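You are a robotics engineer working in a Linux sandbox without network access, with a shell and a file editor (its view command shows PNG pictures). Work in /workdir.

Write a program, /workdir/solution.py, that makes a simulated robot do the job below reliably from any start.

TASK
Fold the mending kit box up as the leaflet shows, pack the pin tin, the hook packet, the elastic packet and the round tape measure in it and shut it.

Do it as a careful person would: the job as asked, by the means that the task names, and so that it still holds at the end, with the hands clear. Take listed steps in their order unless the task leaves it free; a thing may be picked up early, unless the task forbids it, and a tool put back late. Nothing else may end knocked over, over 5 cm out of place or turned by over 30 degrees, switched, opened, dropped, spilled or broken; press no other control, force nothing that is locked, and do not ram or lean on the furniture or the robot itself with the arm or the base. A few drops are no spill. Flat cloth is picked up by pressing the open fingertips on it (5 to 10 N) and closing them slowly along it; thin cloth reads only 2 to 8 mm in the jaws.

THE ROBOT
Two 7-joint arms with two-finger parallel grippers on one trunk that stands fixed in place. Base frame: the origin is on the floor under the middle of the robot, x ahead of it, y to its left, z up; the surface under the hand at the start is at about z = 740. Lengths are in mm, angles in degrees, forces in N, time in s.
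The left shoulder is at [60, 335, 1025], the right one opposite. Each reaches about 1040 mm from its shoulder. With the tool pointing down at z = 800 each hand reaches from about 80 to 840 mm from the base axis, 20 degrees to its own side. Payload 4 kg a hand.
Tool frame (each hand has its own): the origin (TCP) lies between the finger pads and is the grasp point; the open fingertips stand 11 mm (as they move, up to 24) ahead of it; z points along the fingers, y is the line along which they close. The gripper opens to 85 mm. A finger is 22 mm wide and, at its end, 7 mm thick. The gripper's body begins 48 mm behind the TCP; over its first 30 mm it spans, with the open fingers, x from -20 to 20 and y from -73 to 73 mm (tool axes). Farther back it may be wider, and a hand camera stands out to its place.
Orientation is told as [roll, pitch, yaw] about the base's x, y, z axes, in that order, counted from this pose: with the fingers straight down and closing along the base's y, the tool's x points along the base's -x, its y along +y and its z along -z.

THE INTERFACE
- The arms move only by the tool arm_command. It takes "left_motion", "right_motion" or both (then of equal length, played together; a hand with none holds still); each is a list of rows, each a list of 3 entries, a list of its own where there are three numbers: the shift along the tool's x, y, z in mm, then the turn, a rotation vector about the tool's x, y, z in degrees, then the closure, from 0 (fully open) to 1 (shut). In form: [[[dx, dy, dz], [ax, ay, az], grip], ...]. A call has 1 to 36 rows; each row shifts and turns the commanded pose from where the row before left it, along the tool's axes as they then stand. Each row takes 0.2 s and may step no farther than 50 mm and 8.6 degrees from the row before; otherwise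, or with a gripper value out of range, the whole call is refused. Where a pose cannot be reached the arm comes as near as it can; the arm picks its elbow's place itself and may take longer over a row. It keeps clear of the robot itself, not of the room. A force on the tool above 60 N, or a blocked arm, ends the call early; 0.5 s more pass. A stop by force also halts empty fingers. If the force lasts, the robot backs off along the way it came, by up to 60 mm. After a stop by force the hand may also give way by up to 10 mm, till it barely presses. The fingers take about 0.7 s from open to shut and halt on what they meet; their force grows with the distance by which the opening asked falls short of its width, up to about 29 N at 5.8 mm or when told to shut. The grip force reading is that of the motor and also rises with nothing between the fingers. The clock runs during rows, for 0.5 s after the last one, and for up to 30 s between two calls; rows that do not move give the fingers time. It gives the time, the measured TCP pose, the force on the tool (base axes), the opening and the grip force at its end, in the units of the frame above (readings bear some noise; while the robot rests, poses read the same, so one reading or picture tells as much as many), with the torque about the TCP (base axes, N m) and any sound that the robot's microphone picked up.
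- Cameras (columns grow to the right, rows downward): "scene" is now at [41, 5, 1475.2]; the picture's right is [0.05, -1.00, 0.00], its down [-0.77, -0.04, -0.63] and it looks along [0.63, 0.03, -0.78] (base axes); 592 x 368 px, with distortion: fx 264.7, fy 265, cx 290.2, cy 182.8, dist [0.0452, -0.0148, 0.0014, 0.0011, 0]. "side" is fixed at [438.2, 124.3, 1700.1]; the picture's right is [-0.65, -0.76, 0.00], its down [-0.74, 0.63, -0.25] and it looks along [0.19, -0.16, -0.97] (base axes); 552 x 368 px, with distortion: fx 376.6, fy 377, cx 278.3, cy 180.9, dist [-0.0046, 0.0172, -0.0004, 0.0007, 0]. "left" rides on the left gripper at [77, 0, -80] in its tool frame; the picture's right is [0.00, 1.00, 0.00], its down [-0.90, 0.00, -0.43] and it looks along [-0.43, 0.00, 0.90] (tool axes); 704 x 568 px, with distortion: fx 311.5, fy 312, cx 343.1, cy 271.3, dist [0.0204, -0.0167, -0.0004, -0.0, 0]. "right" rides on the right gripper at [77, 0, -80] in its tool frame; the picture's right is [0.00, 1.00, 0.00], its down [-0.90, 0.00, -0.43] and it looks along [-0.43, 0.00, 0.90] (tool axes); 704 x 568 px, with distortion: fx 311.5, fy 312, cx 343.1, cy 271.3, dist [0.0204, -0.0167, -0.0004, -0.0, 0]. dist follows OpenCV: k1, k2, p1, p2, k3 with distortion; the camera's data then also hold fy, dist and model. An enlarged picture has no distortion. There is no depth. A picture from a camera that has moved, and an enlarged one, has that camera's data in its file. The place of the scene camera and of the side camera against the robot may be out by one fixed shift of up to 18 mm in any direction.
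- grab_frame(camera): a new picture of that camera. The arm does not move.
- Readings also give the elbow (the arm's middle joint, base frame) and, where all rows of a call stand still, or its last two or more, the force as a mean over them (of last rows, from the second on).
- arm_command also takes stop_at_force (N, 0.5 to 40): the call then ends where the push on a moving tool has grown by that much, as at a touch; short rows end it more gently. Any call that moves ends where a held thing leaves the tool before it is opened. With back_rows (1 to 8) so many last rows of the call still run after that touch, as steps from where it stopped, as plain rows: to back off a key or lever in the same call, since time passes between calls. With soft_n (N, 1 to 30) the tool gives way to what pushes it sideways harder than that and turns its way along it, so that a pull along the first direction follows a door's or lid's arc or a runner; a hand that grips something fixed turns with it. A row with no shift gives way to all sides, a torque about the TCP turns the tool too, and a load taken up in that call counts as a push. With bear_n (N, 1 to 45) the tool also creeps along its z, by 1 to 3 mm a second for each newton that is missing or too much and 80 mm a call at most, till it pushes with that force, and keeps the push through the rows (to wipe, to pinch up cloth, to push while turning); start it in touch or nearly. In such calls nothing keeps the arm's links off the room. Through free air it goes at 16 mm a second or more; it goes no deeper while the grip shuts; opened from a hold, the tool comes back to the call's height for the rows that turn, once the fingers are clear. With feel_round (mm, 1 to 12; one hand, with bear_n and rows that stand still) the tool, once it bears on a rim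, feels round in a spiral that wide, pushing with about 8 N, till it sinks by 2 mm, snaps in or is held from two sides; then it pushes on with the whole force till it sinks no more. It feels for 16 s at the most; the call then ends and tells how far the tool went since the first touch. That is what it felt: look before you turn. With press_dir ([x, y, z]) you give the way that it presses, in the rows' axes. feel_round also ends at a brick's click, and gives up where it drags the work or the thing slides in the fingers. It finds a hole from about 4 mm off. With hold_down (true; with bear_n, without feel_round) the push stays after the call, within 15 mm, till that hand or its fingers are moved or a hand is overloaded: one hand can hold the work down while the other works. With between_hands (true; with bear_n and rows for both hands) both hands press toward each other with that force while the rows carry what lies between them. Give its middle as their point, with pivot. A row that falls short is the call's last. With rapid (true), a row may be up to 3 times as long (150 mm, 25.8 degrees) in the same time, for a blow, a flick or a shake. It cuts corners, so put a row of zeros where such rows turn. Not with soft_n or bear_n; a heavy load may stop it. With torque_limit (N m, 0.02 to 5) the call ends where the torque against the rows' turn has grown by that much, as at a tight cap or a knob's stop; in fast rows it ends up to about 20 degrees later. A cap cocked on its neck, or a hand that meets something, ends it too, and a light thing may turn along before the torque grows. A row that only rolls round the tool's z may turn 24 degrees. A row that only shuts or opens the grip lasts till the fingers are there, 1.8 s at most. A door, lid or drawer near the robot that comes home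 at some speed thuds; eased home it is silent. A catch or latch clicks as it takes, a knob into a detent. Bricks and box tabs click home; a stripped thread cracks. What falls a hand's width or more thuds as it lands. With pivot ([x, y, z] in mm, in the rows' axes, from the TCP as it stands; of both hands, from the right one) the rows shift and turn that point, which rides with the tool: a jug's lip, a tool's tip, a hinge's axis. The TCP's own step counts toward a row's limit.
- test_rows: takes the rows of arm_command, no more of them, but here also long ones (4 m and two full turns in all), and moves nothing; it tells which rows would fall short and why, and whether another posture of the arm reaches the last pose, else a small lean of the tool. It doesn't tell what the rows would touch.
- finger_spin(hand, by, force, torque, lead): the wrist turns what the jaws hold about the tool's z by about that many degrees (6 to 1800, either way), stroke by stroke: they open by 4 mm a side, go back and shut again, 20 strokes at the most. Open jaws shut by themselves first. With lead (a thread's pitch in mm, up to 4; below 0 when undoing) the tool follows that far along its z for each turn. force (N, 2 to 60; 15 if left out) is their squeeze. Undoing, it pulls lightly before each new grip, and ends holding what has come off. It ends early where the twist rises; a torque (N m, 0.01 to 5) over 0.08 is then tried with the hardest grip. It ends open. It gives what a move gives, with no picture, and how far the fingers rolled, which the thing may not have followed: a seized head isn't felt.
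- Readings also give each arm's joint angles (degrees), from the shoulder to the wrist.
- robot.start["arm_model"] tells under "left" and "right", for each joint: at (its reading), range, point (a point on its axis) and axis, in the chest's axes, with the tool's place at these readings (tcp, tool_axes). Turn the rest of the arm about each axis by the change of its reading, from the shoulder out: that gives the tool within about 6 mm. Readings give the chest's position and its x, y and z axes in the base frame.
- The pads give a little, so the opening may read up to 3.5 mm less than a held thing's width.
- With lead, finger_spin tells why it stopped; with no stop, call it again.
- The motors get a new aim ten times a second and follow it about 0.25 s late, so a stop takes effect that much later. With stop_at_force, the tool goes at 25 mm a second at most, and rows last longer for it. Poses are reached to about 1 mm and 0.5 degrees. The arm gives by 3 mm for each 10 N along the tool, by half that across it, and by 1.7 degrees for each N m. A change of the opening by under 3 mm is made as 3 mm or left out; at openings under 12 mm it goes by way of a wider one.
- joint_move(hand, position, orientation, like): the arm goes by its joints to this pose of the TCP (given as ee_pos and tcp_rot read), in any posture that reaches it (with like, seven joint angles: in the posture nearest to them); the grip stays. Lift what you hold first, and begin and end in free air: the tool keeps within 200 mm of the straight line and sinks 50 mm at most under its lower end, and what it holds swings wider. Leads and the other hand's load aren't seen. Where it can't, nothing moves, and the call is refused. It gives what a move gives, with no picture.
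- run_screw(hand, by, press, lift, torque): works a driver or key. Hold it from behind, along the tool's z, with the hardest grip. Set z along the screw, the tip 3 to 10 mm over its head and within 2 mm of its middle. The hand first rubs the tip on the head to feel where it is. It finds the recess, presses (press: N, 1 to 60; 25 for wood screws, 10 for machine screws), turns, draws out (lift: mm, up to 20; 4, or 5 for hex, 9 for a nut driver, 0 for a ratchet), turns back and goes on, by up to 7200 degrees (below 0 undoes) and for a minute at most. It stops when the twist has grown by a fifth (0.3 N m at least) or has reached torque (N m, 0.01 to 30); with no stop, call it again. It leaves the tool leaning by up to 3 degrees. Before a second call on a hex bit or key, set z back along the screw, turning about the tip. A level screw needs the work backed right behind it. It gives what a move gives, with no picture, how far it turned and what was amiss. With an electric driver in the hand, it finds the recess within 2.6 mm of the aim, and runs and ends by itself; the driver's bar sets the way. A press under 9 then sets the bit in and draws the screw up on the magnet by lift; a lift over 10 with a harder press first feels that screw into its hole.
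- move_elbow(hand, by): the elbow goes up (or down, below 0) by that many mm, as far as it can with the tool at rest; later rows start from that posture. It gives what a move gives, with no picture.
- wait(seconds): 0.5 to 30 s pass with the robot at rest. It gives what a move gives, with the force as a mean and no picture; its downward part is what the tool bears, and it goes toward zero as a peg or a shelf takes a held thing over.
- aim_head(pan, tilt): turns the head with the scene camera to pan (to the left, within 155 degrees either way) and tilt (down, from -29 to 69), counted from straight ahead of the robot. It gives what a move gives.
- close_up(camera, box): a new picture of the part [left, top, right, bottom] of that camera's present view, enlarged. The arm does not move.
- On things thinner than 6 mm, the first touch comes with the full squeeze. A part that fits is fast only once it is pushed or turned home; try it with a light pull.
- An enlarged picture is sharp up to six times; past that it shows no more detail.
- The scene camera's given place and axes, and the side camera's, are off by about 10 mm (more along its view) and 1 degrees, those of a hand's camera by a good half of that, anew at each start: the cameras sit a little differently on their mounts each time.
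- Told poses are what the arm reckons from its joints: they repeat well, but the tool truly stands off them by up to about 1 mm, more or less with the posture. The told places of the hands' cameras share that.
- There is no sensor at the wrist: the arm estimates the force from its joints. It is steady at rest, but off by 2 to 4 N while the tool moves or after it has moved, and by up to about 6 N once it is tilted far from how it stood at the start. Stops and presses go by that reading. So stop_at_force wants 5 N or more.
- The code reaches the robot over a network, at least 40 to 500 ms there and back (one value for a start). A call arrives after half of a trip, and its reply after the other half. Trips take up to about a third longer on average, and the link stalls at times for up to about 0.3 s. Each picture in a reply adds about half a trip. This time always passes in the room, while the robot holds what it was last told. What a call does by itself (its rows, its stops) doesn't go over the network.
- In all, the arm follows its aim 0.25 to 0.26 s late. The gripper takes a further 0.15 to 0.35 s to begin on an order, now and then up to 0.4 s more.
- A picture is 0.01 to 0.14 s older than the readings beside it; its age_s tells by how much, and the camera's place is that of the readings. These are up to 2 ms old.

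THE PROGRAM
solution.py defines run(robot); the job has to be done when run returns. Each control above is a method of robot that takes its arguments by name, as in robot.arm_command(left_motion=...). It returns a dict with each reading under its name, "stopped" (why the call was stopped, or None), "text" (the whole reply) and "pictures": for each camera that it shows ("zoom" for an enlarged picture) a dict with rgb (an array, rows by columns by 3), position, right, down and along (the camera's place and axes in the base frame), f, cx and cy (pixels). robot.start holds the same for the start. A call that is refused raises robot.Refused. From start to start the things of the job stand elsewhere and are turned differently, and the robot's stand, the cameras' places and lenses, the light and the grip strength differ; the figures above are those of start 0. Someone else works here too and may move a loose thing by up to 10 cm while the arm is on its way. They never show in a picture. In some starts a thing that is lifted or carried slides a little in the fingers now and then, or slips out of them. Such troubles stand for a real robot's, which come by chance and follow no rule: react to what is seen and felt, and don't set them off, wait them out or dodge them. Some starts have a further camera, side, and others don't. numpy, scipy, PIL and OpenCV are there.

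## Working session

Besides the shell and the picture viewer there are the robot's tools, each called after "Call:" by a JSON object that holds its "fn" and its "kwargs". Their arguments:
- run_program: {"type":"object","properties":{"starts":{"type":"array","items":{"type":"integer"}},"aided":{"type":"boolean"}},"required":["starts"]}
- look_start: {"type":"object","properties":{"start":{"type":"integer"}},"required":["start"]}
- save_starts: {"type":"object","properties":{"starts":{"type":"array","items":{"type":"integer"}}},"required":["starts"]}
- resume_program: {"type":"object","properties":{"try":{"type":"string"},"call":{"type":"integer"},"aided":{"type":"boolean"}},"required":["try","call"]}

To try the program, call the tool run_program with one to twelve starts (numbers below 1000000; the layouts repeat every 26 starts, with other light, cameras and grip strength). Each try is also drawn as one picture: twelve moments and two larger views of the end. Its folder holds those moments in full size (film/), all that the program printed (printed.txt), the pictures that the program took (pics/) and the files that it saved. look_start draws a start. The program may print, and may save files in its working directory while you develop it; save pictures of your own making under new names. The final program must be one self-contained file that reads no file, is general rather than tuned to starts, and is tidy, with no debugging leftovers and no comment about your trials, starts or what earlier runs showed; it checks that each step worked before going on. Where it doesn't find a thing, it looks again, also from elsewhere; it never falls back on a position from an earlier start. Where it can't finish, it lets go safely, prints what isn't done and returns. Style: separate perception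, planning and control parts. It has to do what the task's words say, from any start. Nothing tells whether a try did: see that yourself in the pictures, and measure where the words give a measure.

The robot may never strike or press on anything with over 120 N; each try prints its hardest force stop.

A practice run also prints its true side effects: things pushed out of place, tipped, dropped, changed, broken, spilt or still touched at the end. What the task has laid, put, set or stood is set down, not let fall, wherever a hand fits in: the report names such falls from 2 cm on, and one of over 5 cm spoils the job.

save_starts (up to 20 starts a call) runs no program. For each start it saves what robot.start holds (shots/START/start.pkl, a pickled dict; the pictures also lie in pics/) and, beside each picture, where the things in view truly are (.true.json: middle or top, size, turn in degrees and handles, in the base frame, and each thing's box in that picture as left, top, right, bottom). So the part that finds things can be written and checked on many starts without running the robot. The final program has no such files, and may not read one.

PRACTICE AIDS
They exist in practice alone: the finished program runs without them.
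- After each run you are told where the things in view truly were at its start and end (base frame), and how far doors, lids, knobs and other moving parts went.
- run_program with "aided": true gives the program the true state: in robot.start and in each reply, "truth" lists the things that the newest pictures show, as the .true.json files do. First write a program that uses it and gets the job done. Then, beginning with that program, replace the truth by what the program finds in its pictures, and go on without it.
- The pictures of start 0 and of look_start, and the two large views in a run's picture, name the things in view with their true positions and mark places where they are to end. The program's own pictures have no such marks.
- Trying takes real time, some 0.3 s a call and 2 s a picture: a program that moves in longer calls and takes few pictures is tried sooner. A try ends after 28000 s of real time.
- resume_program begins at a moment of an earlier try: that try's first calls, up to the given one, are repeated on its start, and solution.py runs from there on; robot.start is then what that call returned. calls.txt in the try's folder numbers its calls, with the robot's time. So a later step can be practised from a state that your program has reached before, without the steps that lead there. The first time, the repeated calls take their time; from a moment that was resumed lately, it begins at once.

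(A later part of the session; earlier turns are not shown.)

```bash
cd /workdir && cat src/60_fold*.py
```

```text
# ---------------------------------------------------------------- control: folding and shutting
class Folder:
    """Works the creases: one hand holds the box while the other folds, and a look follows each fold.

    Card springs back to a good half of the angle it was bent to, so each crease is bent well past its place.
    """

    def __init__(self, bench):
        self.bench, self.arms = bench, bench.arms
        self.holder, self.push = None, 0

    @property
    def frame(self):
        return self.bench.box.frame

    @property
    def poses(self):
        return Poses(self.frame)

    def angle(self, crease):
        return self.bench.box.angles.get(crease, 0)

    def step_aside(self, hand):
        arms, pose = self.arms, self.poses.aside(hand)
        arms.move({hand: [arms.shifted(hand, UP * max(0, pose[0][2] - 70 - arms.pos[hand][2])), pose]}, free=True)

    def repeat(self, hands, action, expected, least, complaint):
        """Does a fold until a look shows the creases in `least` at those angles or more."""
        for _ in range(3):
            try:
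                if self.holder:
                    self.arms.press(self.holder, self.push)
                action()
            except Trouble:
                self.arms.back_off(*hands)
            for hand in hands:
                self.step_aside(hand)
            self.bench.locate(expected, list(least))
            if all(self.angle(crease) >= angle for crease, angle in least.items()):
                return
        raise Trouble(complaint)

    def hold(self, hand, spot, R, newtons):
        """Presses the box to the table at this spot."""
        arms = self.arms
        for _ in range(3):
            poses = self.poses
            arms.move({hand: [poses.at((*spot[:2], 90), R)]}, free=True)
            arms.move({hand: [poses.at(spot + UP * 9, R), poses.at(spot, R)]}, step=20)
            arms.press(hand, newtons)
            self.holder, self.push = hand, newtons
            self.bench.locate()
            if np.linalg.norm(arms.fingertip(hand) - self.frame.point(spot)) < 8:
                return
            self.release()
            self.bench.locate()
        raise Trouble("the box cannot be held down")

    def release(self):
        hand, self.holder = self.holder, None
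        self.arms.let_up(hand)
        self.step_aside(hand)

    def pry(self, hand, pose, out, length, angle):
        """Lifts a flap that lies flat by the friction of a pad on its edge; it stays a little open."""
        arms, out, radius = self.arms, self.frame.axes @ vec(*out, 0), length - 10
        arms.press(self.holder, self.push, out * 6)
        for _ in range(3):
            arms.move({hand: [pose(length + 8, 8, 3)]}, free=True)
            z = -2.0 - 1.5 * out[0]
            arms.move({hand: [pose(length + 5, z, 3), pose(radius, z, 3)]}, step=5)
            arms.move({hand: [pose(*(vec(*on_flap(radius, a)) + (0, z + 1)), 3) for a in np.arange(0, angle + 1, 4)]})
            lifted = arms.force(hand) @ out > 4.5
            arms.move({hand: [pose(*on_flap(length + 10, angle), 3), pose(length + 12, 12, 3)]}, step=8, free=True)
            if lifted:
                return

    def fold_flap(self, hand, crease, middle, length, R, angle, dwell):
        """Gets a pad under a flap of a panel that lies on the table, and bends the flap over to this angle."""
        arms, out, radius = self.arms, PANELS[crease][2], length - 9
        pose = self.poses.pad(middle, out, R)
        arms.move({hand: [pose(length + 8, 80, 3)]}, free=True)
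        if self.angle(crease) < 14:
            self.pry(hand, pose, out, length, 40)
        else:
            arms.move({hand: [pose(length + 12, 12, 3)]}, step=20, free=True)
        arc = [pose(*on_flap(radius, a), np.interp(a, [10, 40, 110], [14, 22, 8]), np.interp(a, [40, 120], [OPEN, 30]))
               for a in np.r_[10:angle:10, angle]]
        arms.move({hand: [pose(length + 4, 1.5, 10), pose(radius, 1.5, 14)] + arc}, step=8)
        arms.make_good(hand, 38)
        arms.wait(dwell)
        clear = 0.58 * angle - 10
        back = [pose(*on_flap(radius, a), 8, 30) for a in np.r_[angle - 15:clear:-15]]
        arms.move({hand: back + [pose(max(12, on_flap(length + 6, clear)[0]), length + 25, 8, 30)]}, step=15, free=True)

    def fold_ear(self, hand, ear):
        """Grips an ear from above and rolls it inwards about its crease."""
        arms, poses = self.arms, self.poses
        start, angle = max(self.angle(ear), -35), 153 if ear[0] == "front ear" else 150
        arms.move({hand: [poses.astride_ear(ear, start, 44, 55)]}, free=True)
        arms.move({hand: [poses.astride_ear(ear, start, 44)]}, step=15)
        arms.move({hand: [poses.astride_ear(ear, start, 0)]})
        arms.move({hand: [poses.astride_ear(ear, a, 0) for a in np.r_[start + 9:angle:7, angle]]})
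        arms.wait(5)
        arms.move({hand: [poses.astride_ear(ear, a, 0) for a in np.r_[angle:88:-7, 88]]})
        arms.move({hand: [poses.astride_ear(ear, 88, 24)]})
        arms.move({hand: [poses.astride_ear(ear, 88, 24, 55)]}, step=20, free=True)

    def fold_ears(self, hand, kind):
        for s in (FAR, NEAR):
            self.repeat([hand], lambda: self.fold_ear(hand, (kind, s)), {("side", s): 90}, {(kind, s): 78},
                        f"a {kind} does not stay in")

    def raise_front(self, hand):
        arms, pose = self.arms, self.poses.pad((0, -129), FORWARD[:2], ACROSS_FRONT)
        arms.move({hand: [self.poses.at((0, -150, 120), ACROSS_FRONT, OPEN), pose(57, 80, 3)]}, free=True)
        self.pry(hand, pose, FORWARD[:2], 49, 48)
        way = [pose(55, 2.5, 25), pose(38, 2.5, 25)]
        for front in range(5, 86, 10):
            point, _ = outer_face("inner", (0, -162), {"front": front, "rim": 5, "inner": 8})
            way.append(pose(-129 - point[1], point[2], np.interp(front, [5, 45], [25, 40])))
        arms.move({hand: way}, step=10)
        arms.move({hand: [pose(30, 75, 45), pose(95, 60, 45)]}, step=15, free=True)

    def curl_inner(self, hand):
        """Stands the front wall up and bends the inner wall over the ears."""
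        arms, poses = self.arms, self.poses
        first = poses.behind_inner(25, 6, 60, 6)
        arms.move({hand: [poses.moved(first, FORWARD * 50)]}, step=25, free=True)
        arms.move({hand: [first]}, step=15, free=True)
        rise = [poses.behind_inner(front, 6, np.interp(front, [25, 60], [60, 45])) for front in np.linspace(25, 90, 9)]
        curl = [poses.behind_inner(90, a, np.interp(a, [20, 60], [45, 15])) for a in range(12, 73, 6)]
        arms.move({hand: rise + curl}, step=10)
        arms.wait(5)
        arms.move({hand: curl[:5:-1] + [poses.behind_inner(60, 35, 40, 25)]}, step=15, free=True)
        arms.move({hand: [poses.pad((0, -76.5), FORWARD[:2], ACROSS_FRONT)(100, 70, 45)]}, step=15, free=True)

    def lock_front(self, hand):
        """Stands the front wall up with one finger while the other draws the inner wall down to the slots."""
        arms, pose = self.arms, self.poses.pad((0, -76.5), FORWARD[:2], ACROSS_FRONT)
        arms.move({hand: [pose(100, 70, 45)]}, free=True)
        arms.move({hand: [pose(85, 18, 45), pose(*on_flap(37, 25), 45)]}, step=15, free=True)
        arms.move({hand: [pose(*on_flap(37, a), 45) for a in np.r_[30:91:7.5]] + [pose(-2, 38, 45)]})
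        arms.move({hand: [pose(-2, 38, 45, 50)]}, step=2)
        arms.move({hand: [pose(-1, 38, 20, 44), pose(0, 33, 0, 38), pose(0.5, 5, 0, 38)]}, step=5, swing=4)
        for width in (30, 24, 18, 12):
            arms.move({hand: [pose(0.5, 4, 0, width)]}, still=3)
        arms.move({hand: [(*pose(1.5, 4, 0, 10)[:2], 0)]}, still=3)
        arms.move({hand: [arms.shifted(hand, 0, 30)]})
        arms.move({hand: [arms.shifted(hand, UP * 70)]}, free=True)
        self.press_rim(hand, 16)

    def press_rim(self, hand, depth):
        """Pushes the tabs of the inner wall into their slots."""
        arms, poses = self.arms, self.poses
        arms.move({hand: [poses.at((0, -71, 80), ACROSS_FRONT)]}, free=True, still=3)
        arms.move({hand: [poses.at((0, -71, 58), ACROSS_FRONT)]}, step=10)
        arms.move({hand: [poses.at((0, -71, 52 - depth), ACROSS_FRONT)]}, step=4, still=2)
        arms.move({hand: [poses.at((0, -71, 80), ACROSS_FRONT)]}, step=10, free=True)

    def raise_back(self):
        """Tips the box by its front wall, so that the other hand gets under the lid and can stand the back wall up."""
        arms, poses, lid_hand, front_hand = self.arms, self.poses, self.frame.lid_hand, self.frame.front_hand
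        flat = tool(90, 60)
        arms.move({lid_hand: [poses.at((0, 345, 130), flat)], front_hand: [poses.astride_front(75, 34)]}, free=True)
        arms.move({front_hand: [poses.astride_front(18, 34)]}, step=15)
        arms.move({front_hand: [poses.astride_front(18, 0)]})
        if not 5 < arms.opening(front_hand) < 15:
            raise Trouble("the front wall is not in the grip")
        arms.move({front_hand: [poses.astride_front(18, 0, a) for a in (4, 8, 12, 15)]})
        arms.move({lid_hand: [poses.at((0, 335, 12), flat), poses.at((0, 250, 12), flat)]}, step=20, free=True)
        arms.move({front_hand: [poses.astride_front(18, 0, a) for a in (12, 8, 4, 0)]})
        arms.move({lid_hand: [poses.under_lid(a) for a in range(10, 91, 5)]}, step=15)
        arms.wait(3)
        away = [poses.at((0, 345, 70), flat), poses.at((0, 380, 200), flat)]
        arms.move({lid_hand: [poses.under_lid(a) for a in range(85, 24, -10)] + away}, step=20, free=True)
        arms.move({front_hand: [arms.shifted(front_hand, 0, 34)]})
        arms.move({front_hand: [arms.shifted(front_hand, UP * 70)]}, step=20, free=True)

    def lay_lid_back(self, hand):
        """Presses the lid flat on the table again, which tilts the body up behind the hand."""
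        arms = self.arms
        for _ in range(3):
            poses, back = self.poses, self.angle("back")
            arms.move({hand: [poses.inside_lid(back + 12, 90)]}, free=True)
            arms.move({hand: [poses.inside_lid(back + 12, 5)] + [poses.inside_lid(a) for a in np.linspace(back + 8, 0, 9)]}, step=12)
            arms.press(hand, 40)
            self.holder, self.push = hand, 40
            self.bench.locate({"floor": back - 4, "back": back - 4, "lid": 0})
            if np.linalg.norm(arms.fingertip(hand) - self.frame.point((0, 165, CARD))) < 15:
                return
            self.set_level(hand)
        raise Trouble("the lid cannot be held down")

    def set_level(self, hand):
        """Lets the lid rise and brings the body back down on the table."""
        arms, self.holder = self.arms, None
        arms.let_up(hand)
        arms.move({hand: [self.poses.inside_lid(a) for a in range(6, 55, 6)] + [self.poses.inside_lid(54, 100)]}, step=12, free=True)
        for _ in range(3):
            poses = self.poses
            arms.move({hand: [poses.on_rim(48, 10)]}, free=True)
            arms.move({hand: [poses.on_rim(a) for a in range(48, -1, -6)]}, step=12)
            arms.move({hand: [poses.on_rim(0, 15), poses.on_rim(0, 90)]}, step=25, free=True)
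            self.step_aside(hand)
            self.bench.locate({"floor": 0, "lid": 2})
            if self.angle("floor") < 5:
                return
        raise Trouble("the box does not stand level")

    def tuck_lid(self):
        """One hand swings the lid down, while the other first steadies the box and then guides the flap inside."""
        arms, poses, lid_hand, front_hand = self.arms, self.poses, self.frame.lid_hand, self.frame.front_hand
        arms.move({front_hand: [poses.before_front(30, 100)]}, free=True)
        arms.move({front_hand: [poses.before_front(30), poses.before_front(0.5)]}, step=20, free=True)
        first = poses.behind_lid(30, 0, 115, 60, 5)
        arms.move({lid_hand: [poses.moved(first, (0, 70, 150))]}, free=True)
        arms.move({lid_hand: [poses.moved(first, (0, 70, 0)), first]}, step=25, free=True)
        swing = [poses.behind_lid(a, (a - 35) * 0.2, 115, np.interp(a, [35, 90], [60, 45])) for a in range(35, 91, 5)]
        swing += [poses.behind_lid(90, a, 115, np.interp(a, [11, 45], [45, 38])) for a in range(15, 46, 5)]
        arms.move({lid_hand: swing}, step=15)
        arms.move({lid_hand: [poses.behind_lid(90, 50, 95, 37), poses.astride_hinge(56, 14), poses.astride_hinge(64, 10),
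                              poses.astride_hinge(64)]}, step=6)
        ready = poses.before_flap(64, 45, 30, 12)
        arms.move({front_hand: [poses.before_front(50), poses.moved(ready, FORWARD * 45), ready]}, step=15, free=True)
        arms.move({front_hand: [poses.before_flap(64, a, 30, min(0, (80 - a) / 5)) for a in range(45, 106, 5)]}, step=4)
        lids = range(66, 79, 2)
        arms.move({lid_hand: [poses.astride_hinge(a) for a in lids],
                   front_hand: [poses.before_flap(a, 106, np.interp(a, [64, 78], [30, 16]), -5) for a in lids]})
        arms.move({lid_hand: [poses.astride_hinge(a) for a in range(80, 87, 2)]}, still=1)
        arms.move({front_hand: [poses.moved(arms.shifted(front_hand, 0), (0, -30, 8))]}, step=6)
        arms.move({lid_hand: [poses.astride_hinge(a) for a in range(88, 95, 2)]})
        arms.move({lid_hand: [arms.shifted(lid_hand, UP * 3, OPEN)]})
        here = arms.shifted(lid_hand, 0)
        arms.move({lid_hand: [poses.moved(here, (0, 8, 20)), poses.moved(here, (0, 100, 150))]}, step=15, free=True)

    def press_lid(self, hand):
        """Presses the tucked lid flush; the flap holds it there."""
        arms, poses, R = self.arms, self.poses, tool(-180, -20)
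        arms.move({hand: [poses.at((0, -110, 130), R), poses.at((0, -50, 95), R)]}, free=True)
        arms.move({hand: [poses.at((0, -50, 70), R), poses.at((0, -50, 51), R)]}, step=5)
        arms.make_good(hand, 14)
        arms.wait(4)
        arms.move({hand: [poses.at((0, -50, 80), R)]}, step=10, free=True)

    # The leaflet's steps.
    def sides(self):
        hand = self.frame.front_hand
        self.hold(self.frame.lid_hand, vec(0, 60, CARD), tool(90, 40), 40)
        for s in (NEAR, FAR):
            self.repeat([hand], lambda: self.fold_flap(hand, ("side", s), (86.5 * s, 12), 48.5, tool(-90, -40), 160, 4),
                        {("front ear", s): -43, ("back ear", s): -43}, {("side", s): 88}, "a side does not stay up")

    def front_ears(self):
        self.fold_ears(self.frame.front_hand, "front ear")

    def front_wall(self):
        hand = self.frame.front_hand
        self.release()
        self.hold(self.frame.lid_hand, vec(0, 30, CARD), tool(90, 40), 40)
        self.repeat([hand], lambda: self.raise_front(hand), {"inner": 9}, {"front": 24}, "the front wall does not come up")

    def inner_wall(self):
        hand, clicks = self.frame.front_hand, self.arms.clicks
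        self.repeat([hand], lambda: self.curl_inner(hand), {"rim": 57, "inner": 17}, {"front": 35, "rim": 35},
                    "the inner wall does not bend over")
        self.repeat([hand], lambda: self.lock_front(hand), {"front": 89, "rim": 93, "inner": 86}, {"front": 82},
                    "the inner wall does not stay in its slots")
        for depth in (20, 24):
            if self.arms.clicks < clicks + 2:
                self.press_rim(hand, depth)
                self.step_aside(hand)
        self.release()
        self.bench.locate()

    def back_ears(self):
        self.hold(self.frame.front_hand, vec(0, -73, 52), tool(-90, -40), 30)
        self.fold_ears(self.frame.lid_hand, "back ear")
        self.release()
        self.bench.locate()

    def back_wall(self):
        self.repeat(HANDS, self.raise_back, {"lid": 3}, {"back": 28}, "the back wall does not come up")

    def wings_and_flap(self):
        hand = self.frame.lid_hand
        self.lay_lid_back(self.frame.front_hand)
        for s in (NEAR, FAR):
            self.repeat([hand], lambda: self.fold_flap(hand, ("wing", s), (82 * s, 213), 41, tool(90, 35), 158, 4),
                        {}, {("wing", s): 86}, "a wing does not stay up")
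        self.repeat([hand], lambda: self.fold_flap(hand, "flap", (0, 268.6), 40, tool(180), 97, 2),
                    {}, {"flap": 40}, "the lid's flap does not stay up")
        self.set_level(self.frame.front_hand)

    def shut(self):
        hand = self.frame.front_hand
        self.repeat(HANDS, self.tuck_lid, {"back": 88, "lid": 90, "flap": 85}, {"back": 76, "lid": 74},
                    "the lid's flap does not go in")
        self.repeat([hand], lambda: self.press_lid(hand), {}, {"lid": 85}, "the lid does not stay shut")
        self.arms.park()
```

```bash
cd /workdir && cat src/10_base.py src/20_model.py src/30_see.py
```

```text
import re

import cv2
import numpy as np
from scipy.spatial import cKDTree
from scipy.spatial.transform import Rotation

# ---------------------------------------------------------------- geometry
DOWN = np.diag([-1.0, 1.0, -1.0])
UP = np.array([0.0, 0.0, 1.0])
HANDS = ("left", "right")
SIGN = {"left": 1, "right": -1}
OPEN = 85.2
NOMINAL_TABLE = 740.0


class Trouble(Exception):
    """A step did not come out as it should."""


def vec(*a):
    return np.array(a, float)


def unit(v):
    return v / np.linalg.norm(v, axis=-1, keepdims=True)


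def turn(axis, deg):
    x, y, z = unit(vec(*axis))
    K = np.array([[0, -z, y], [z, 0, -x], [-y, x, 0]])
    return np.eye(3) + sind(deg) * K + (1 - cosd(deg)) * K @ K


def rot_x(deg):
    return turn((1, 0, 0), deg)


def rot_y(deg):
    return turn((0, 1, 0), deg)


def rot_z(deg):
    return turn((0, 0, 1), deg)


def rotvec(R):
    return np.degrees(Rotation.from_matrix(R).as_rotvec())


def from_rotvec(deg):
    return Rotation.from_rotvec(np.radians(deg)).as_matrix()


def from_rpy(rpy):
    return Rotation.from_euler("xyz", rpy, degrees=True).as_matrix() @ DOWN


def sind(deg):
    return np.sin(np.radians(deg))


def cosd(deg):
    return np.cos(np.radians(deg))


def wrap(deg, span=360.0):
    return (deg + span / 2) % span - span / 2


def tool(yaw, lean_v=0.0, lean_u=0.0):
    """Tool axes: turned by yaw from fingers-down, the wrist then leaning towards +v and +u."""
    return rot_y(lean_u) @ rot_x(-lean_v) @ rot_z(yaw) @ DOWN


def tip_length(width):
    """How far the fingertips stand ahead of the TCP at this opening."""
    return np.sqrt(57.5 ** 2 - (width / 2 - 5.7) ** 2) - 32.8


def pad_corner(R, width, side):
    """Offset from the TCP of the lowest point of the face of the pad that lies towards `side`."""
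    x, y, z = R.T
    sign = np.sign(y @ side) if width > 0 else 0.0
    lean = abs(x[2]) / np.hypot(x[2], z[2])
    across = -np.sign(x[2]) * (9.0 * min(1.0, lean / 0.1) + 2.0 * lean)
    ahead = tip_length(width) - 2.0 + 2.0 * np.sqrt(1 - lean ** 2)
    return x * across + y * sign * width / 2 + z * ahead


class Frame:
    """The box's frame: u away from the robot, v towards the lid, z up from the table.

    With the lid on the right this frame is left-handed, so that one plan serves both ways round.
    """

    def __init__(self, x, y, yaw, side, z):
        self.x, self.y, self.yaw, self.side, self.z = x, y, yaw, side, z
        self.axes = rot_z(yaw) @ np.diag([1.0, side, 1.0])
        self.origin = vec(x, y, z)
        self.lid_hand, self.front_hand = ("left", "right") if side > 0 else ("right", "left")

    def point(self, p):
        return self.origin + np.asarray(p, float) @ self.axes.T

    def local(self, p):
        return (np.asarray(p, float) - self.origin) @ self.axes

    def pose(self, p, R):
        return self.point(p), self.axes @ R @ np.diag([1.0, self.side, 1.0])

# ---------------------------------------------------------------- the blank
CARD = 3.0
NEAR, FAR = -1, 1


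def both_sides(half):
    """A symmetric outline from its half with u > 0."""
    return half + [(-u, v) for u, v in reversed(half)]


def blank_panels():
    """name: (parent, a point on the crease, the direction away from the crease, the outline), lying flat."""
    panels = {
        "floor": (None, (0, 76.5), (0, -1), both_sides([(86.5, -76.5), (86.5, 76.5)])),
        "front": ("floor", (0, -76.5), (0, -1), both_sides([(86.5, -125.5), (86.5, -76.5)])),
        "rim": ("front", (0, -125.5), (0, -1), both_sides([(83.5, -132.2), (83.5, -125.5)])),
        "inner": ("rim", (0, -132.2), (0, -1),
                  both_sides([(30, -178.6), (33, -181.6), (60, -181.6), (63, -178.6), (81, -178.6), (83.5, -132.2)])),
        "back": ("floor", (0, 76.5), (0, 1), both_sides([(86.5, 76.5), (86.5, 125.5)])),
        "lid": ("back", (0, 125.5), (0, 1), both_sides([(82, 125.5), (82, 268.6)])),
        "flap": ("lid", (0, 268.6), (0, 1), both_sides([(77.5, 268.6), (66.4, 308.9)])),
    }
    for s in (NEAR, FAR):
        def mirrored(points):
            return [(s * u, v) for u, v in points[::s]]
        panels["side", s] = ("floor", (s * 86.5, 0), (s, 0), mirrored([(86.5, -73), (136, -73), (136, 73), (86.5, 73)]))
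        panels["front ear", s] = (("side", s), (s * 110, -73), (0, -1),
                                  mirrored([(89.5, -132.6), (124, -132.6), (134, -112.5), (134, -73), (89.5, -73)]))
        panels["back ear", s] = (("side", s), (s * 110, 73), (0, 1),
                                 mirrored([(89.5, 73), (134, 73), (134, 109.6), (124, 129.6), (89.5, 129.6)]))
        panels["wing", s] = ("lid", (s * 82, 197), (s, 0),
                             mirrored([(82, 131), (97.2, 137.5), (107.8, 148.7), (116.5, 162), (123.6, 177.8),
                                       (123.6, 245.3), (82, 262.3)]))
    return panels


PANELS = blank_panels()


def panel_pose(name, angles):
    """Rotation and shift that take a point of the flat blank to its place with the creases at these angles."""
    parent, point, out, _ = PANELS[name]
    R0, t0 = panel_pose(parent, angles) if parent else (np.eye(3), np.zeros(3))
    R = turn((out[1], -out[0], 0), angles.get(name, 0.0))
    pivot = vec(*point, CARD / 2)
    return R0 @ R, R0 @ (pivot - R @ pivot) + t0


def outer_face(name, spot, angles):
    """Where a spot of a panel's outer face is, and the face's normal."""
    R, t = panel_pose(name, angles)
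    return R @ vec(*spot, 0) + t, -R[:, 2]


def carried_by(crease):
    """The panels that move with a crease."""
    return [crease] + [n for name, panel in PANELS.items() if panel[0] == crease for n in carried_by(name)]


def panel_chart():
    """A chart of the flat blank, two cells to the millimetre, that holds each panel's number (-1: no card)."""
    chart = np.full((600, 1040), -1, np.int32)
    for number, (_, _, _, outline) in enumerate(PANELS.values()):
        cv2.fillPoly(chart, [np.round((vec(*outline) + (150, 195)) * 2).astype(np.int32)[:, ::-1]], number)
    return chart


CHART = panel_chart()


def panel_at(uv):
    cell = np.clip(np.nan_to_num((uv + (150, 195)) * 2 + 0.5), 0, vec(*CHART.shape) - 1).astype(int)
    return CHART[cell[..., 0], cell[..., 1]]


def outline_points(spacing=5.0):
    """Points along all outlines: their panel's number, place, outward normal, and whether the card is cut there."""
    rows = []
    for number, (_, _, _, outline) in enumerate(PANELS.values()):
        for a, b in zip(vec(*outline), np.roll(outline, -1, 0)):
            length = np.linalg.norm(b - a)
            normal = vec(b[1] - a[1], a[0] - b[0]) / length
            if cv2.pointPolygonTest(np.float32(outline), tuple((a + b) / 2 + normal * 0.3), False) > 0:
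                normal = -normal
            count = int(length / spacing)
            rows += [[number, *(a + (b - a) * (i + 0.5) / count), 0, *normal, 0] for i in range(count)]
    rows = np.array(rows)
    return rows[:, 0].astype(int), rows[:, 1:4], rows[:, 4:], panel_at(rows[:, 1:3] + rows[:, 4:6]) < 0


EDGE_PANEL, EDGE_PLACE, EDGE_NORMAL, EDGE_CUT = outline_points()


class Box:
    """Where the box is and how far each crease is folded; the floor's angle is its tilt about the back crease."""

    def __init__(self, frame, angles=()):
        self.frame, self.angles = frame, dict(angles)

    def panels(self):
        """Rotation and shift from the flat blank to the base frame, for all panels."""
        R, t = map(np.array, zip(*(panel_pose(name, self.angles) for name in PANELS)))
        return self.frame.axes @ R, self.frame.point(t)

    def place(self, panel, points):
        R, t = self.panels()
        return np.einsum("nij,nj->ni", R[panel], points) + t[panel]

    def depth(self, eye, rays, levels):
        """How far along each ray the first panel is met, taken at these levels of the card's thickness."""
        nearest = np.full(len(rays), np.inf)
        for number, (R, t) in enumerate(zip(*self.panels())):
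            start, way = (eye - t) @ R, rays @ R
            for level in levels:
                along = (level - start[2]) / np.where(np.abs(way[:, 2]) < 1e-9, 1e-9, way[:, 2])
                met = panel_at(start[:2] + way[:, :2] * along[:, None]) == number
                nearest[met] = np.minimum(nearest[met], along[met])
        return nearest

    def changed(self, by=(0, 0, 0), angles=()):
        """This box shifted by x, y and yaw, with some creases at other angles."""
        f = self.frame
        return Box(Frame(f.x + by[0], f.y + by[1], f.yaw + by[2], f.side, f.z), {**self.angles, **dict(angles)})


# name: (length, width, whether it is round, colour as log(red / green) and log(blue / green))
ITEMS = {
    "pin tin": (48.0, 48.0, True, (1.1, -0.18)),
    "hook packet": (56.0, 38.0, False, (-0.51, 0.55)),
    "elastic packet": (66.0, 36.0, False, (-0.68, -0.46)),
    "tape measure": (50.0, 50.0, True, (0.62, -0.89)),
}
ITEM_HEIGHT = 18.0


# ---------------------------------------------------------------- perception: pictures
COLOURS = {"table": (-0.39, -0.06), "card": (0.19, -0.33), "shaded card": (0.33, -0.56), "grey": (0.02, -0.04),
           "wood": (0.65, -0.42), "cane": (0.2, -0.85),
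           **{name: item[3] for name, item in ITEMS.items()}}


def sample(image, uv):
    """An image's values at these pixel positions (an array of rows of them)."""
    uv = uv.astype(np.float32)
    return cv2.remap(image, uv[..., 0], uv[..., 1], cv2.INTER_LINEAR, borderMode=cv2.BORDER_CONSTANT)


class View:
    """A picture, sorted into colours, and its camera, set right by the error of its mount."""

    def __init__(self, picture, mount_error=np.zeros(6)):
        self.picture = picture
        self.set_mount(mount_error)
        rgb = picture["rgb"].astype(np.float32)
        logs = np.log(cv2.GaussianBlur(rgb, (0, 0), 0.8) + 4)
        tint = logs[..., ::2] - logs[..., 1:2]
        teal = (tint[..., 0] < -0.22) & (np.abs(tint[..., 1]) < 0.28) & (rgb[..., 1] > 35)
        cast = np.median(tint[teal], axis=0) - COLOURS["table"] if teal.sum() > 2000 else np.zeros(2)
        nearest = np.argmin([np.sum((tint - cast - colour) ** 2, axis=-1) for colour in COLOURS.values()], axis=0)
        nearest[logs.max(axis=-1) < np.log(34)] = list(COLOURS).index("grey")
        self.mask = {name: np.float32(nearest == i) for i, name in enumerate(COLOURS)}
        self.mask["card"] += self.mask["shaded card"]
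        self.red = np.ascontiguousarray(rgb[..., 0])
        self.not_card = np.float32(rgb[..., 1] * np.exp(COLOURS["card"][0] + cast[0]) - self.red)

    def set_mount(self, error):
        told = np.array([self.picture[k] for k in ("right", "down", "along")], float)
        self.eye = vec(*self.picture["position"]) + error[:3] @ told
        self.axes = from_rotvec(error[3:]).T @ told

    def project(self, points):
        c = self.picture
        d = (points - self.eye) @ self.axes.T
        x, y = np.moveaxis(np.clip(d[..., :2] / np.maximum(d[..., 2:], 1.0), -1.6, 1.6), -1, 0)
        k1, k2, p1, p2, k3 = c.get("dist", np.zeros(5))
        r2 = x * x + y * y
        k = 1 + r2 * (k1 + r2 * (k2 + r2 * k3))
        return np.stack([c["f"] * (x * k + 2 * p1 * x * y + p2 * (r2 + 2 * x * x)) + c["cx"],
                         c.get("fy", c["f"]) * (y * k + p1 * (r2 + 2 * y * y) + 2 * p2 * x * y) + c["cy"]], -1)

    def chart(self, name, xs, ys, z):
        """Where a colour shows, as a chart of a level plane with a row for each x and a column for each y."""
        x, y = np.meshgrid(xs, ys, indexing="ij")
        return sample(self.mask[name], self.project(np.stack([x, y, np.full(x.shape, z)], -1)))


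# ---------------------------------------------------------------- perception: the box's edges
class Edges:
    """The edges of a box that a view can show: its outline against the table, and the dark cuts in front of card."""

    def __init__(self, view, box, panels=None):
        self.view = view
        chosen = np.isin(EDGE_PANEL, [list(PANELS).index(name) for name in panels or PANELS])
        panel, place, cut = EDGE_PANEL[chosen], EDGE_PLACE[chosen], EDGE_CUT[chosen]
        R = box.panels()[0][panel]
        face, outward = R[:, :, 2], np.einsum("nij,nj->ni", R, EDGE_NORMAL[chosen])
        middle = box.place(panel, place + UP * CARD / 2)
        distance = np.linalg.norm(middle - view.eye, axis=1)
        ray = (middle - view.eye) / distance[:, None]
        along = np.cross(outward, face)
        across = unit(np.cross(along, ray))
        across *= np.sign(np.sum(across * outward, axis=1) + 1e-9)[:, None]
        level = np.sign(np.sum(across * face, axis=1)) * CARD / 2
        beyond = middle + face * level[:, None] + across * 1.5
        outline = np.isinf(box.depth(view.eye, unit(beyond - view.eye), (0, CARD / 2, CARD)))
        in_sight = box.depth(view.eye, ray, (CARD / 2,)) > distance - 4
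        dark = cut & ~outline & in_sight & (np.sum(outward * ray, axis=1) < -0.45)
        keep = (outline | dark) & (np.abs(np.sum(along * ray, axis=1)) < 0.95)
        self.panel, self.dark = panel[keep], dark[keep]
        self.place = (place + UP * (CARD / 2 + level * outline)[:, None])[keep]
        points = box.place(self.panel, self.place)
        self.uv = view.project(points)
        self.tangent = view.project(points + along[keep]) - self.uv
        normal = unit(self.tangent[:, ::-1] * (1, -1) + 1e-9)
        self.normal = normal * np.sum(normal * (view.project(points + across[keep]) - self.uv), axis=1, keepdims=True)

    def find(self, reach):
        """Looks across each edge, up to so many mm either way, and keeps those that are found."""
        view, steps = self.view, np.arange(-reach - 7, reach + 7.01, 0.25)
        lines = self.uv[:, None] + self.normal[:, None] * steps[:, None]

        def band(values, start, end):
            total = np.cumsum(values, axis=1)
            first, last, count = int(28 + start * 4), int(28 + end * 4), len(steps) - 56
            return (total[:, last:last + count] - total[:, first - 1:first - 1 + count]) / (last - first + 1)

        def along_edge(image, half, count):
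            return np.array([sample(image, lines + self.tangent[:, None] * s) for s in np.linspace(-half, half, count)])

        card, table = sample(view.mask["card"], lines), sample(view.mask["table"], lines)
        not_card = along_edge(view.not_card, 1.5, 3).mean(axis=0)
        outline = (band(not_card, 0, 2) - band(not_card, -2, 0)) / (band(not_card, 2, 4).clip(10) * 0.3)
        outline *= (band(card, -6.5, -2) > 0.4) & (band(table, 2, 5) > 0.7)
        red = along_edge(view.red, 7, 9)
        mottle = red.std(axis=0) / (red.mean(axis=0) + 10)
        dark = (band(mottle, -1, 1) - np.maximum(band(mottle, -5, -3), band(mottle, 3, 5))) / 0.1
        dark *= (band(card, -6, -3) > 0.7) & (band(card, 3, 6) > 0.7)
        strength = np.where(self.dark[:, None], dark, outline)
        offsets = steps[28:-28]
        best = np.argmax(strength * (1 - 0.3 * np.abs(offsets) / reach), axis=1)
        peak = strength[np.arange(len(best)), best]
        weight = (strength - 0.7 * peak[:, None]).clip(0) * (np.abs(offsets - offsets[best][:, None]) < 2) + 1e-9
        self.offset = weight @ offsets / weight.sum(axis=1)
        self.found = (peak > 1) & (best > 0) & (best < len(offsets) - 1)
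        missed = ~self.found & (np.mean(card + table, axis=1) > 0.9)
        self.support = np.sum(self.found * (1 - (self.offset / reach) ** 2)) - 0.7 * missed.sum()
        return self

    def misfit(self, box):
        """How far, in mm, the found edges lie from those of this box."""
        f = self.found
        gap = self.uv[f] - self.view.project(box.place(self.panel[f], self.place[f]))
        return self.offset[f] + np.sum(gap * self.normal[f], axis=1) / np.sum(self.normal[f] ** 2, axis=1)


def solve(misfit, start, spread, scale):
    """Robust least squares for parameters that are expected within `spread` of zero."""
    x, spread = np.array(start, float), np.array(spread, float)
    for _ in range(3):
        r = misfit(x)
        J = np.array([(misfit(x + step) - r) / 0.02 for step in np.eye(len(x)) * 0.02]).T
        change = np.zeros(len(x))
        for _ in range(6):
            weight = 1 / (1 + ((r + J @ change) / scale) ** 2) ** 2
            normal = J.T @ (J * weight[:, None]) + np.diag(spread ** -2)
            change = -np.linalg.solve(normal, J.T @ (weight * r) + x / spread ** 2)
        x = x + change
    return x


def search_box(view, box, yaws, radius):
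    """The box, moved to where its outline covers most card and least table."""
    f, cell = box.frame, 4.0
    grid = np.arange(-90 - radius // cell, 91 + radius // cell) * cell
    seen = view.chart("card", f.x + grid, f.y + grid, f.z) - view.chart("table", f.x + grid, f.y + grid, f.z)
    best = (-np.inf, box)
    for yaw in yaws:
        shape = np.zeros((181, 181), np.float32)
        for (R, t), panel in zip(zip(*box.changed((0, 0, yaw)).panels()), PANELS.values()):
            rays = np.insert(panel[3], 2, CARD, axis=1) @ R.T + t - view.eye
            shadow = view.eye + rays * (f.z - view.eye[2]) / rays[:, 2:] - f.origin
            cv2.fillPoly(shape, [np.int32((shadow[:, 1::-1] / cell + 90) * 16)], 1, shift=4)
        _, score, _, (column, row) = cv2.minMaxLoc(cv2.matchTemplate(seen, shape, cv2.TM_CCORR))
        if score > best[0]:
            best = (score, box.changed((grid[row + 90], grid[column + 90], yaw)))
    return best[1]


def scan_crease(view, box, crease):
    """The box with this crease at the angle that the edges of its panels bear out best."""
    angles = np.arange(0, 97, 2) if crease in ("back", "lid") else np.arange(-60 if "ear" in crease[0] else 0, 125, 4)
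    return max((box.changed(angles={crease: angle}) for angle in angles),
               key=lambda trial: Edges(view, trial, carried_by(crease)).find(4).support)


def fit_box(view, box, creases=(), panels=None, reaches=(8, 4, 2.5)):
    """Fits the box's place and these creases to the edges of these panels. Gives the box and the edges' support."""
    def at(x):
        return box.changed(x[:3], {c: box.angles[c] + a for c, a in zip(creases, x[3:])})

    x = np.zeros(3 + len(creases))
    for reach in reaches:
        edges = Edges(view, at(x), panels).find(reach)
        x = solve(lambda x: edges.misfit(at(x)), x, [20, 20, 10] + [4] * len(creases), reach / 2)
    return at(x), Edges(view, at(x)).find(4).support


def read_box(view, box, unknown):
    """As fit_box, from a guess in which the unknown creases may stand at any angle."""
    if unknown:
        moved = {name for crease in unknown for name in carried_by(crease)}
        box, _ = fit_box(view, box, panels=[name for name in PANELS if name not in moved])
    for crease in unknown:
        box = scan_crease(view, box, crease)
    return fit_box(view, box, [c for c, angle in box.angles.items() if c in unknown or angle and c in ("floor", "back", "lid")])


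def fit_mounts(shots, box):
    """From (camera, view) pairs of the flat blank: its place and each camera's mount error."""
    cameras = ("left", "right", "scene")

    def at(x):
        for camera, view in shots:
            view.set_mount(x[3:].reshape(3, 6)[cameras.index(camera)])
        return box.changed(x[:3])

    def misfit(x):
        now = at(x)
        return np.concatenate([e.misfit(now) for e in edges])

    at(np.zeros(21))
    rough = [search_box(view, box, (0,), 80).frame.origin for camera, view in shots if camera != "scene"]
    shift = np.median(rough, axis=0) - box.frame.origin
    x = np.r_[shift, np.zeros(12), dict(shots)["scene"].axes @ shift, np.zeros(3)]
    spread = vec(*[50, 50, 10], *[5, 5, 5, 0.5, 0.5, 0.5] * 2, *[12, 12, 12, 1, 1, 1]) / 4
    for reach in (20, 12, 5, 2.5):
        now = at(x)
        edges = [Edges(view, now).find(reach) for _, view in shots]
        x = solve(misfit, x, spread, reach / 2)
    now = at(x)
    agreeing = [np.sum(np.abs(e.misfit(now)) < 1.2) for e in edges]
    return now, dict(zip(cameras, x[3:].reshape(3, 6))), agreeing


# ---------------------------------------------------------------- perception: the table and the things on it
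TABLE_X, TABLE_Y = np.arange(200.0, 1100.0, 4.0), np.arange(-800.0, 801.0, 4.0)


def chart_points(z):
    return np.stack(np.broadcast_arrays(TABLE_X[:, None], TABLE_Y, z), -1)


def table_top(view, z):
    """The part of the table's chart (TABLE_X by TABLE_Y) that lies within the table's outline."""
    bare = cv2.morphologyEx(np.uint8(view.chart("table", TABLE_X, TABLE_Y, z) > 0.5), cv2.MORPH_OPEN, np.ones((5, 5)))
    return cv2.fillConvexPoly(np.zeros_like(bare), cv2.convexHull(cv2.findNonZero(bare)), 1)


def near_edge(views, z):
    """The x of the table's near edge, from views taken above the table."""
    xs, ys = np.arange(200.0, 700.0), np.arange(-400.0, 401.0, 4.0)
    edges = []
    for view in views:
        table, grey = (view.chart(name, xs, ys, z) > 0.5 for name in ("table", "grey"))
        for column in range(len(ys)):
            row = np.argmax(np.convolve(table[:, column], np.ones(10))[9:] == 10)
            if row > 10 and grey[row - 10:row, column].sum() > 6 and xs[row] < view.eye[0]:
                edges.append(xs[row])
    return np.percentile(edges, 25) if len(edges) > 10 else None


def find_leaflet(view, z):
    """Points on the leaflet, the big pale thing that stands behind the work."""
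    pale = np.uint8(view.chart("grey", TABLE_X, TABLE_Y, z) > 0.5) * table_top(view, z)
    _, labels, stats, _ = cv2.connectedComponentsWithStats(cv2.morphologyEx(pale, cv2.MORPH_CLOSE, np.ones((3, 3))))
    areas = stats[:, cv2.CC_STAT_AREA] * (stats[:, cv2.CC_STAT_TOP] > 60)
    if areas.max() < 500:
        return np.zeros((0, 3))
    rows, columns = np.nonzero(labels == np.argmax(areas))
    spots = np.c_[TABLE_X[rows], TABLE_Y[columns], np.full(len(rows), z)]
    foot = np.linspace(*(spots[np.argmin(spots @ (1, way, 0))] for way in (-1, 1)), 40)
    return np.vstack([foot + (0.15 * up, 0, up) for up in range(0, 300, 12)])


def item_shape(name, pose, z):
    """Points that span the coloured part of an item that lies at (x, y, yaw)."""
    length, width, is_round, _ = ITEMS[name]
    if is_round:
        ring = np.array([(cosd(a), sind(a)) for a in range(0, 360, 10)])
        layers = [(length / 2 - 2.5, ITEM_HEIGHT)] if name == "pin tin" else [(length / 2 - 0.7, 2), (length / 2 - 0.7, 16)]
    else:
        ring = vec((1, 1), (1, -1), (-1, -1), (-1, 1)) * (length, width) / 2 @ rot_z(pose[2])[:2, :2].T
        layers = [(1, 1), (1, ITEM_HEIGHT)]
    return np.vstack([np.insert(ring * size + pose[:2], 2, z + up, axis=1) for size, up in layers])


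def find_item(view, name, z, where):
    """An item's (x, y, yaw) and how far (mm) its outline is from the expected one; `where` charts the places to try."""
    amount = cv2.boxFilter(view.chart(name, TABLE_X, TABLE_Y, z + ITEM_HEIGHT) * where, -1, (15, 15), normalize=False)
    fits = [(None, np.inf)]
    while len(fits) < 4 and amount.max() > 14:
        column, row = cv2.minMaxLoc(amount)[3]
        fits.append(fit_item(view, name, z, TABLE_X[row], TABLE_Y[column]))
        cv2.circle(amount, (column, row), 25, 0, -1)
    return min(fits, key=lambda fit: fit[1])


def fit_item(view, name, z, x, y):
    """Fits an item's outline to the patch of its colour near this place."""
    grid = np.arange(-62, 62.1, 0.5)
    xs, ys = x + grid, y + grid
    mask = np.uint8(view.chart(name, xs, ys, z + ITEM_HEIGHT) > 0.5)
    _, labels, stats, _ = cv2.connectedComponentsWithStats(cv2.dilate(mask, np.ones((9, 9))))
    rows, columns = np.nonzero(mask & np.isin(labels, np.flatnonzero(stats[:, cv2.CC_STAT_AREA] > 700)))
    if len(rows) < 600:
        return None, np.inf
    spot = np.c_[xs[rows], ys[columns]]
    ways = np.array([(cosd(a), sind(a)) for a in range(0, 360, 10)]).T
    extent = (spot @ ways).max(axis=0)
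    middle = spot.mean(axis=0)

    def misfit(x):
        rays = item_shape(name, x[:3] + (*middle, 0), z) - view.eye
        shadow = view.eye[:2] + rays[:, :2] * (z + ITEM_HEIGHT - view.eye[2]) / rays[:, 2:]
        return (shadow @ ways).max(axis=0) + x[3] - extent

    fits = [solve(misfit, solve(misfit, (0, 0, yaw, 0), (30, 30, 900, 0.3), 8), (30, 30, 900, 0.3), 2)
            for yaw in ((0,) if ITEMS[name][2] else (-60, 0, 60))]
    best = min(fits, key=lambda x: np.abs(misfit(x)).mean())
    return best[:3] + (*middle, 0), np.abs(misfit(best)).mean()
```

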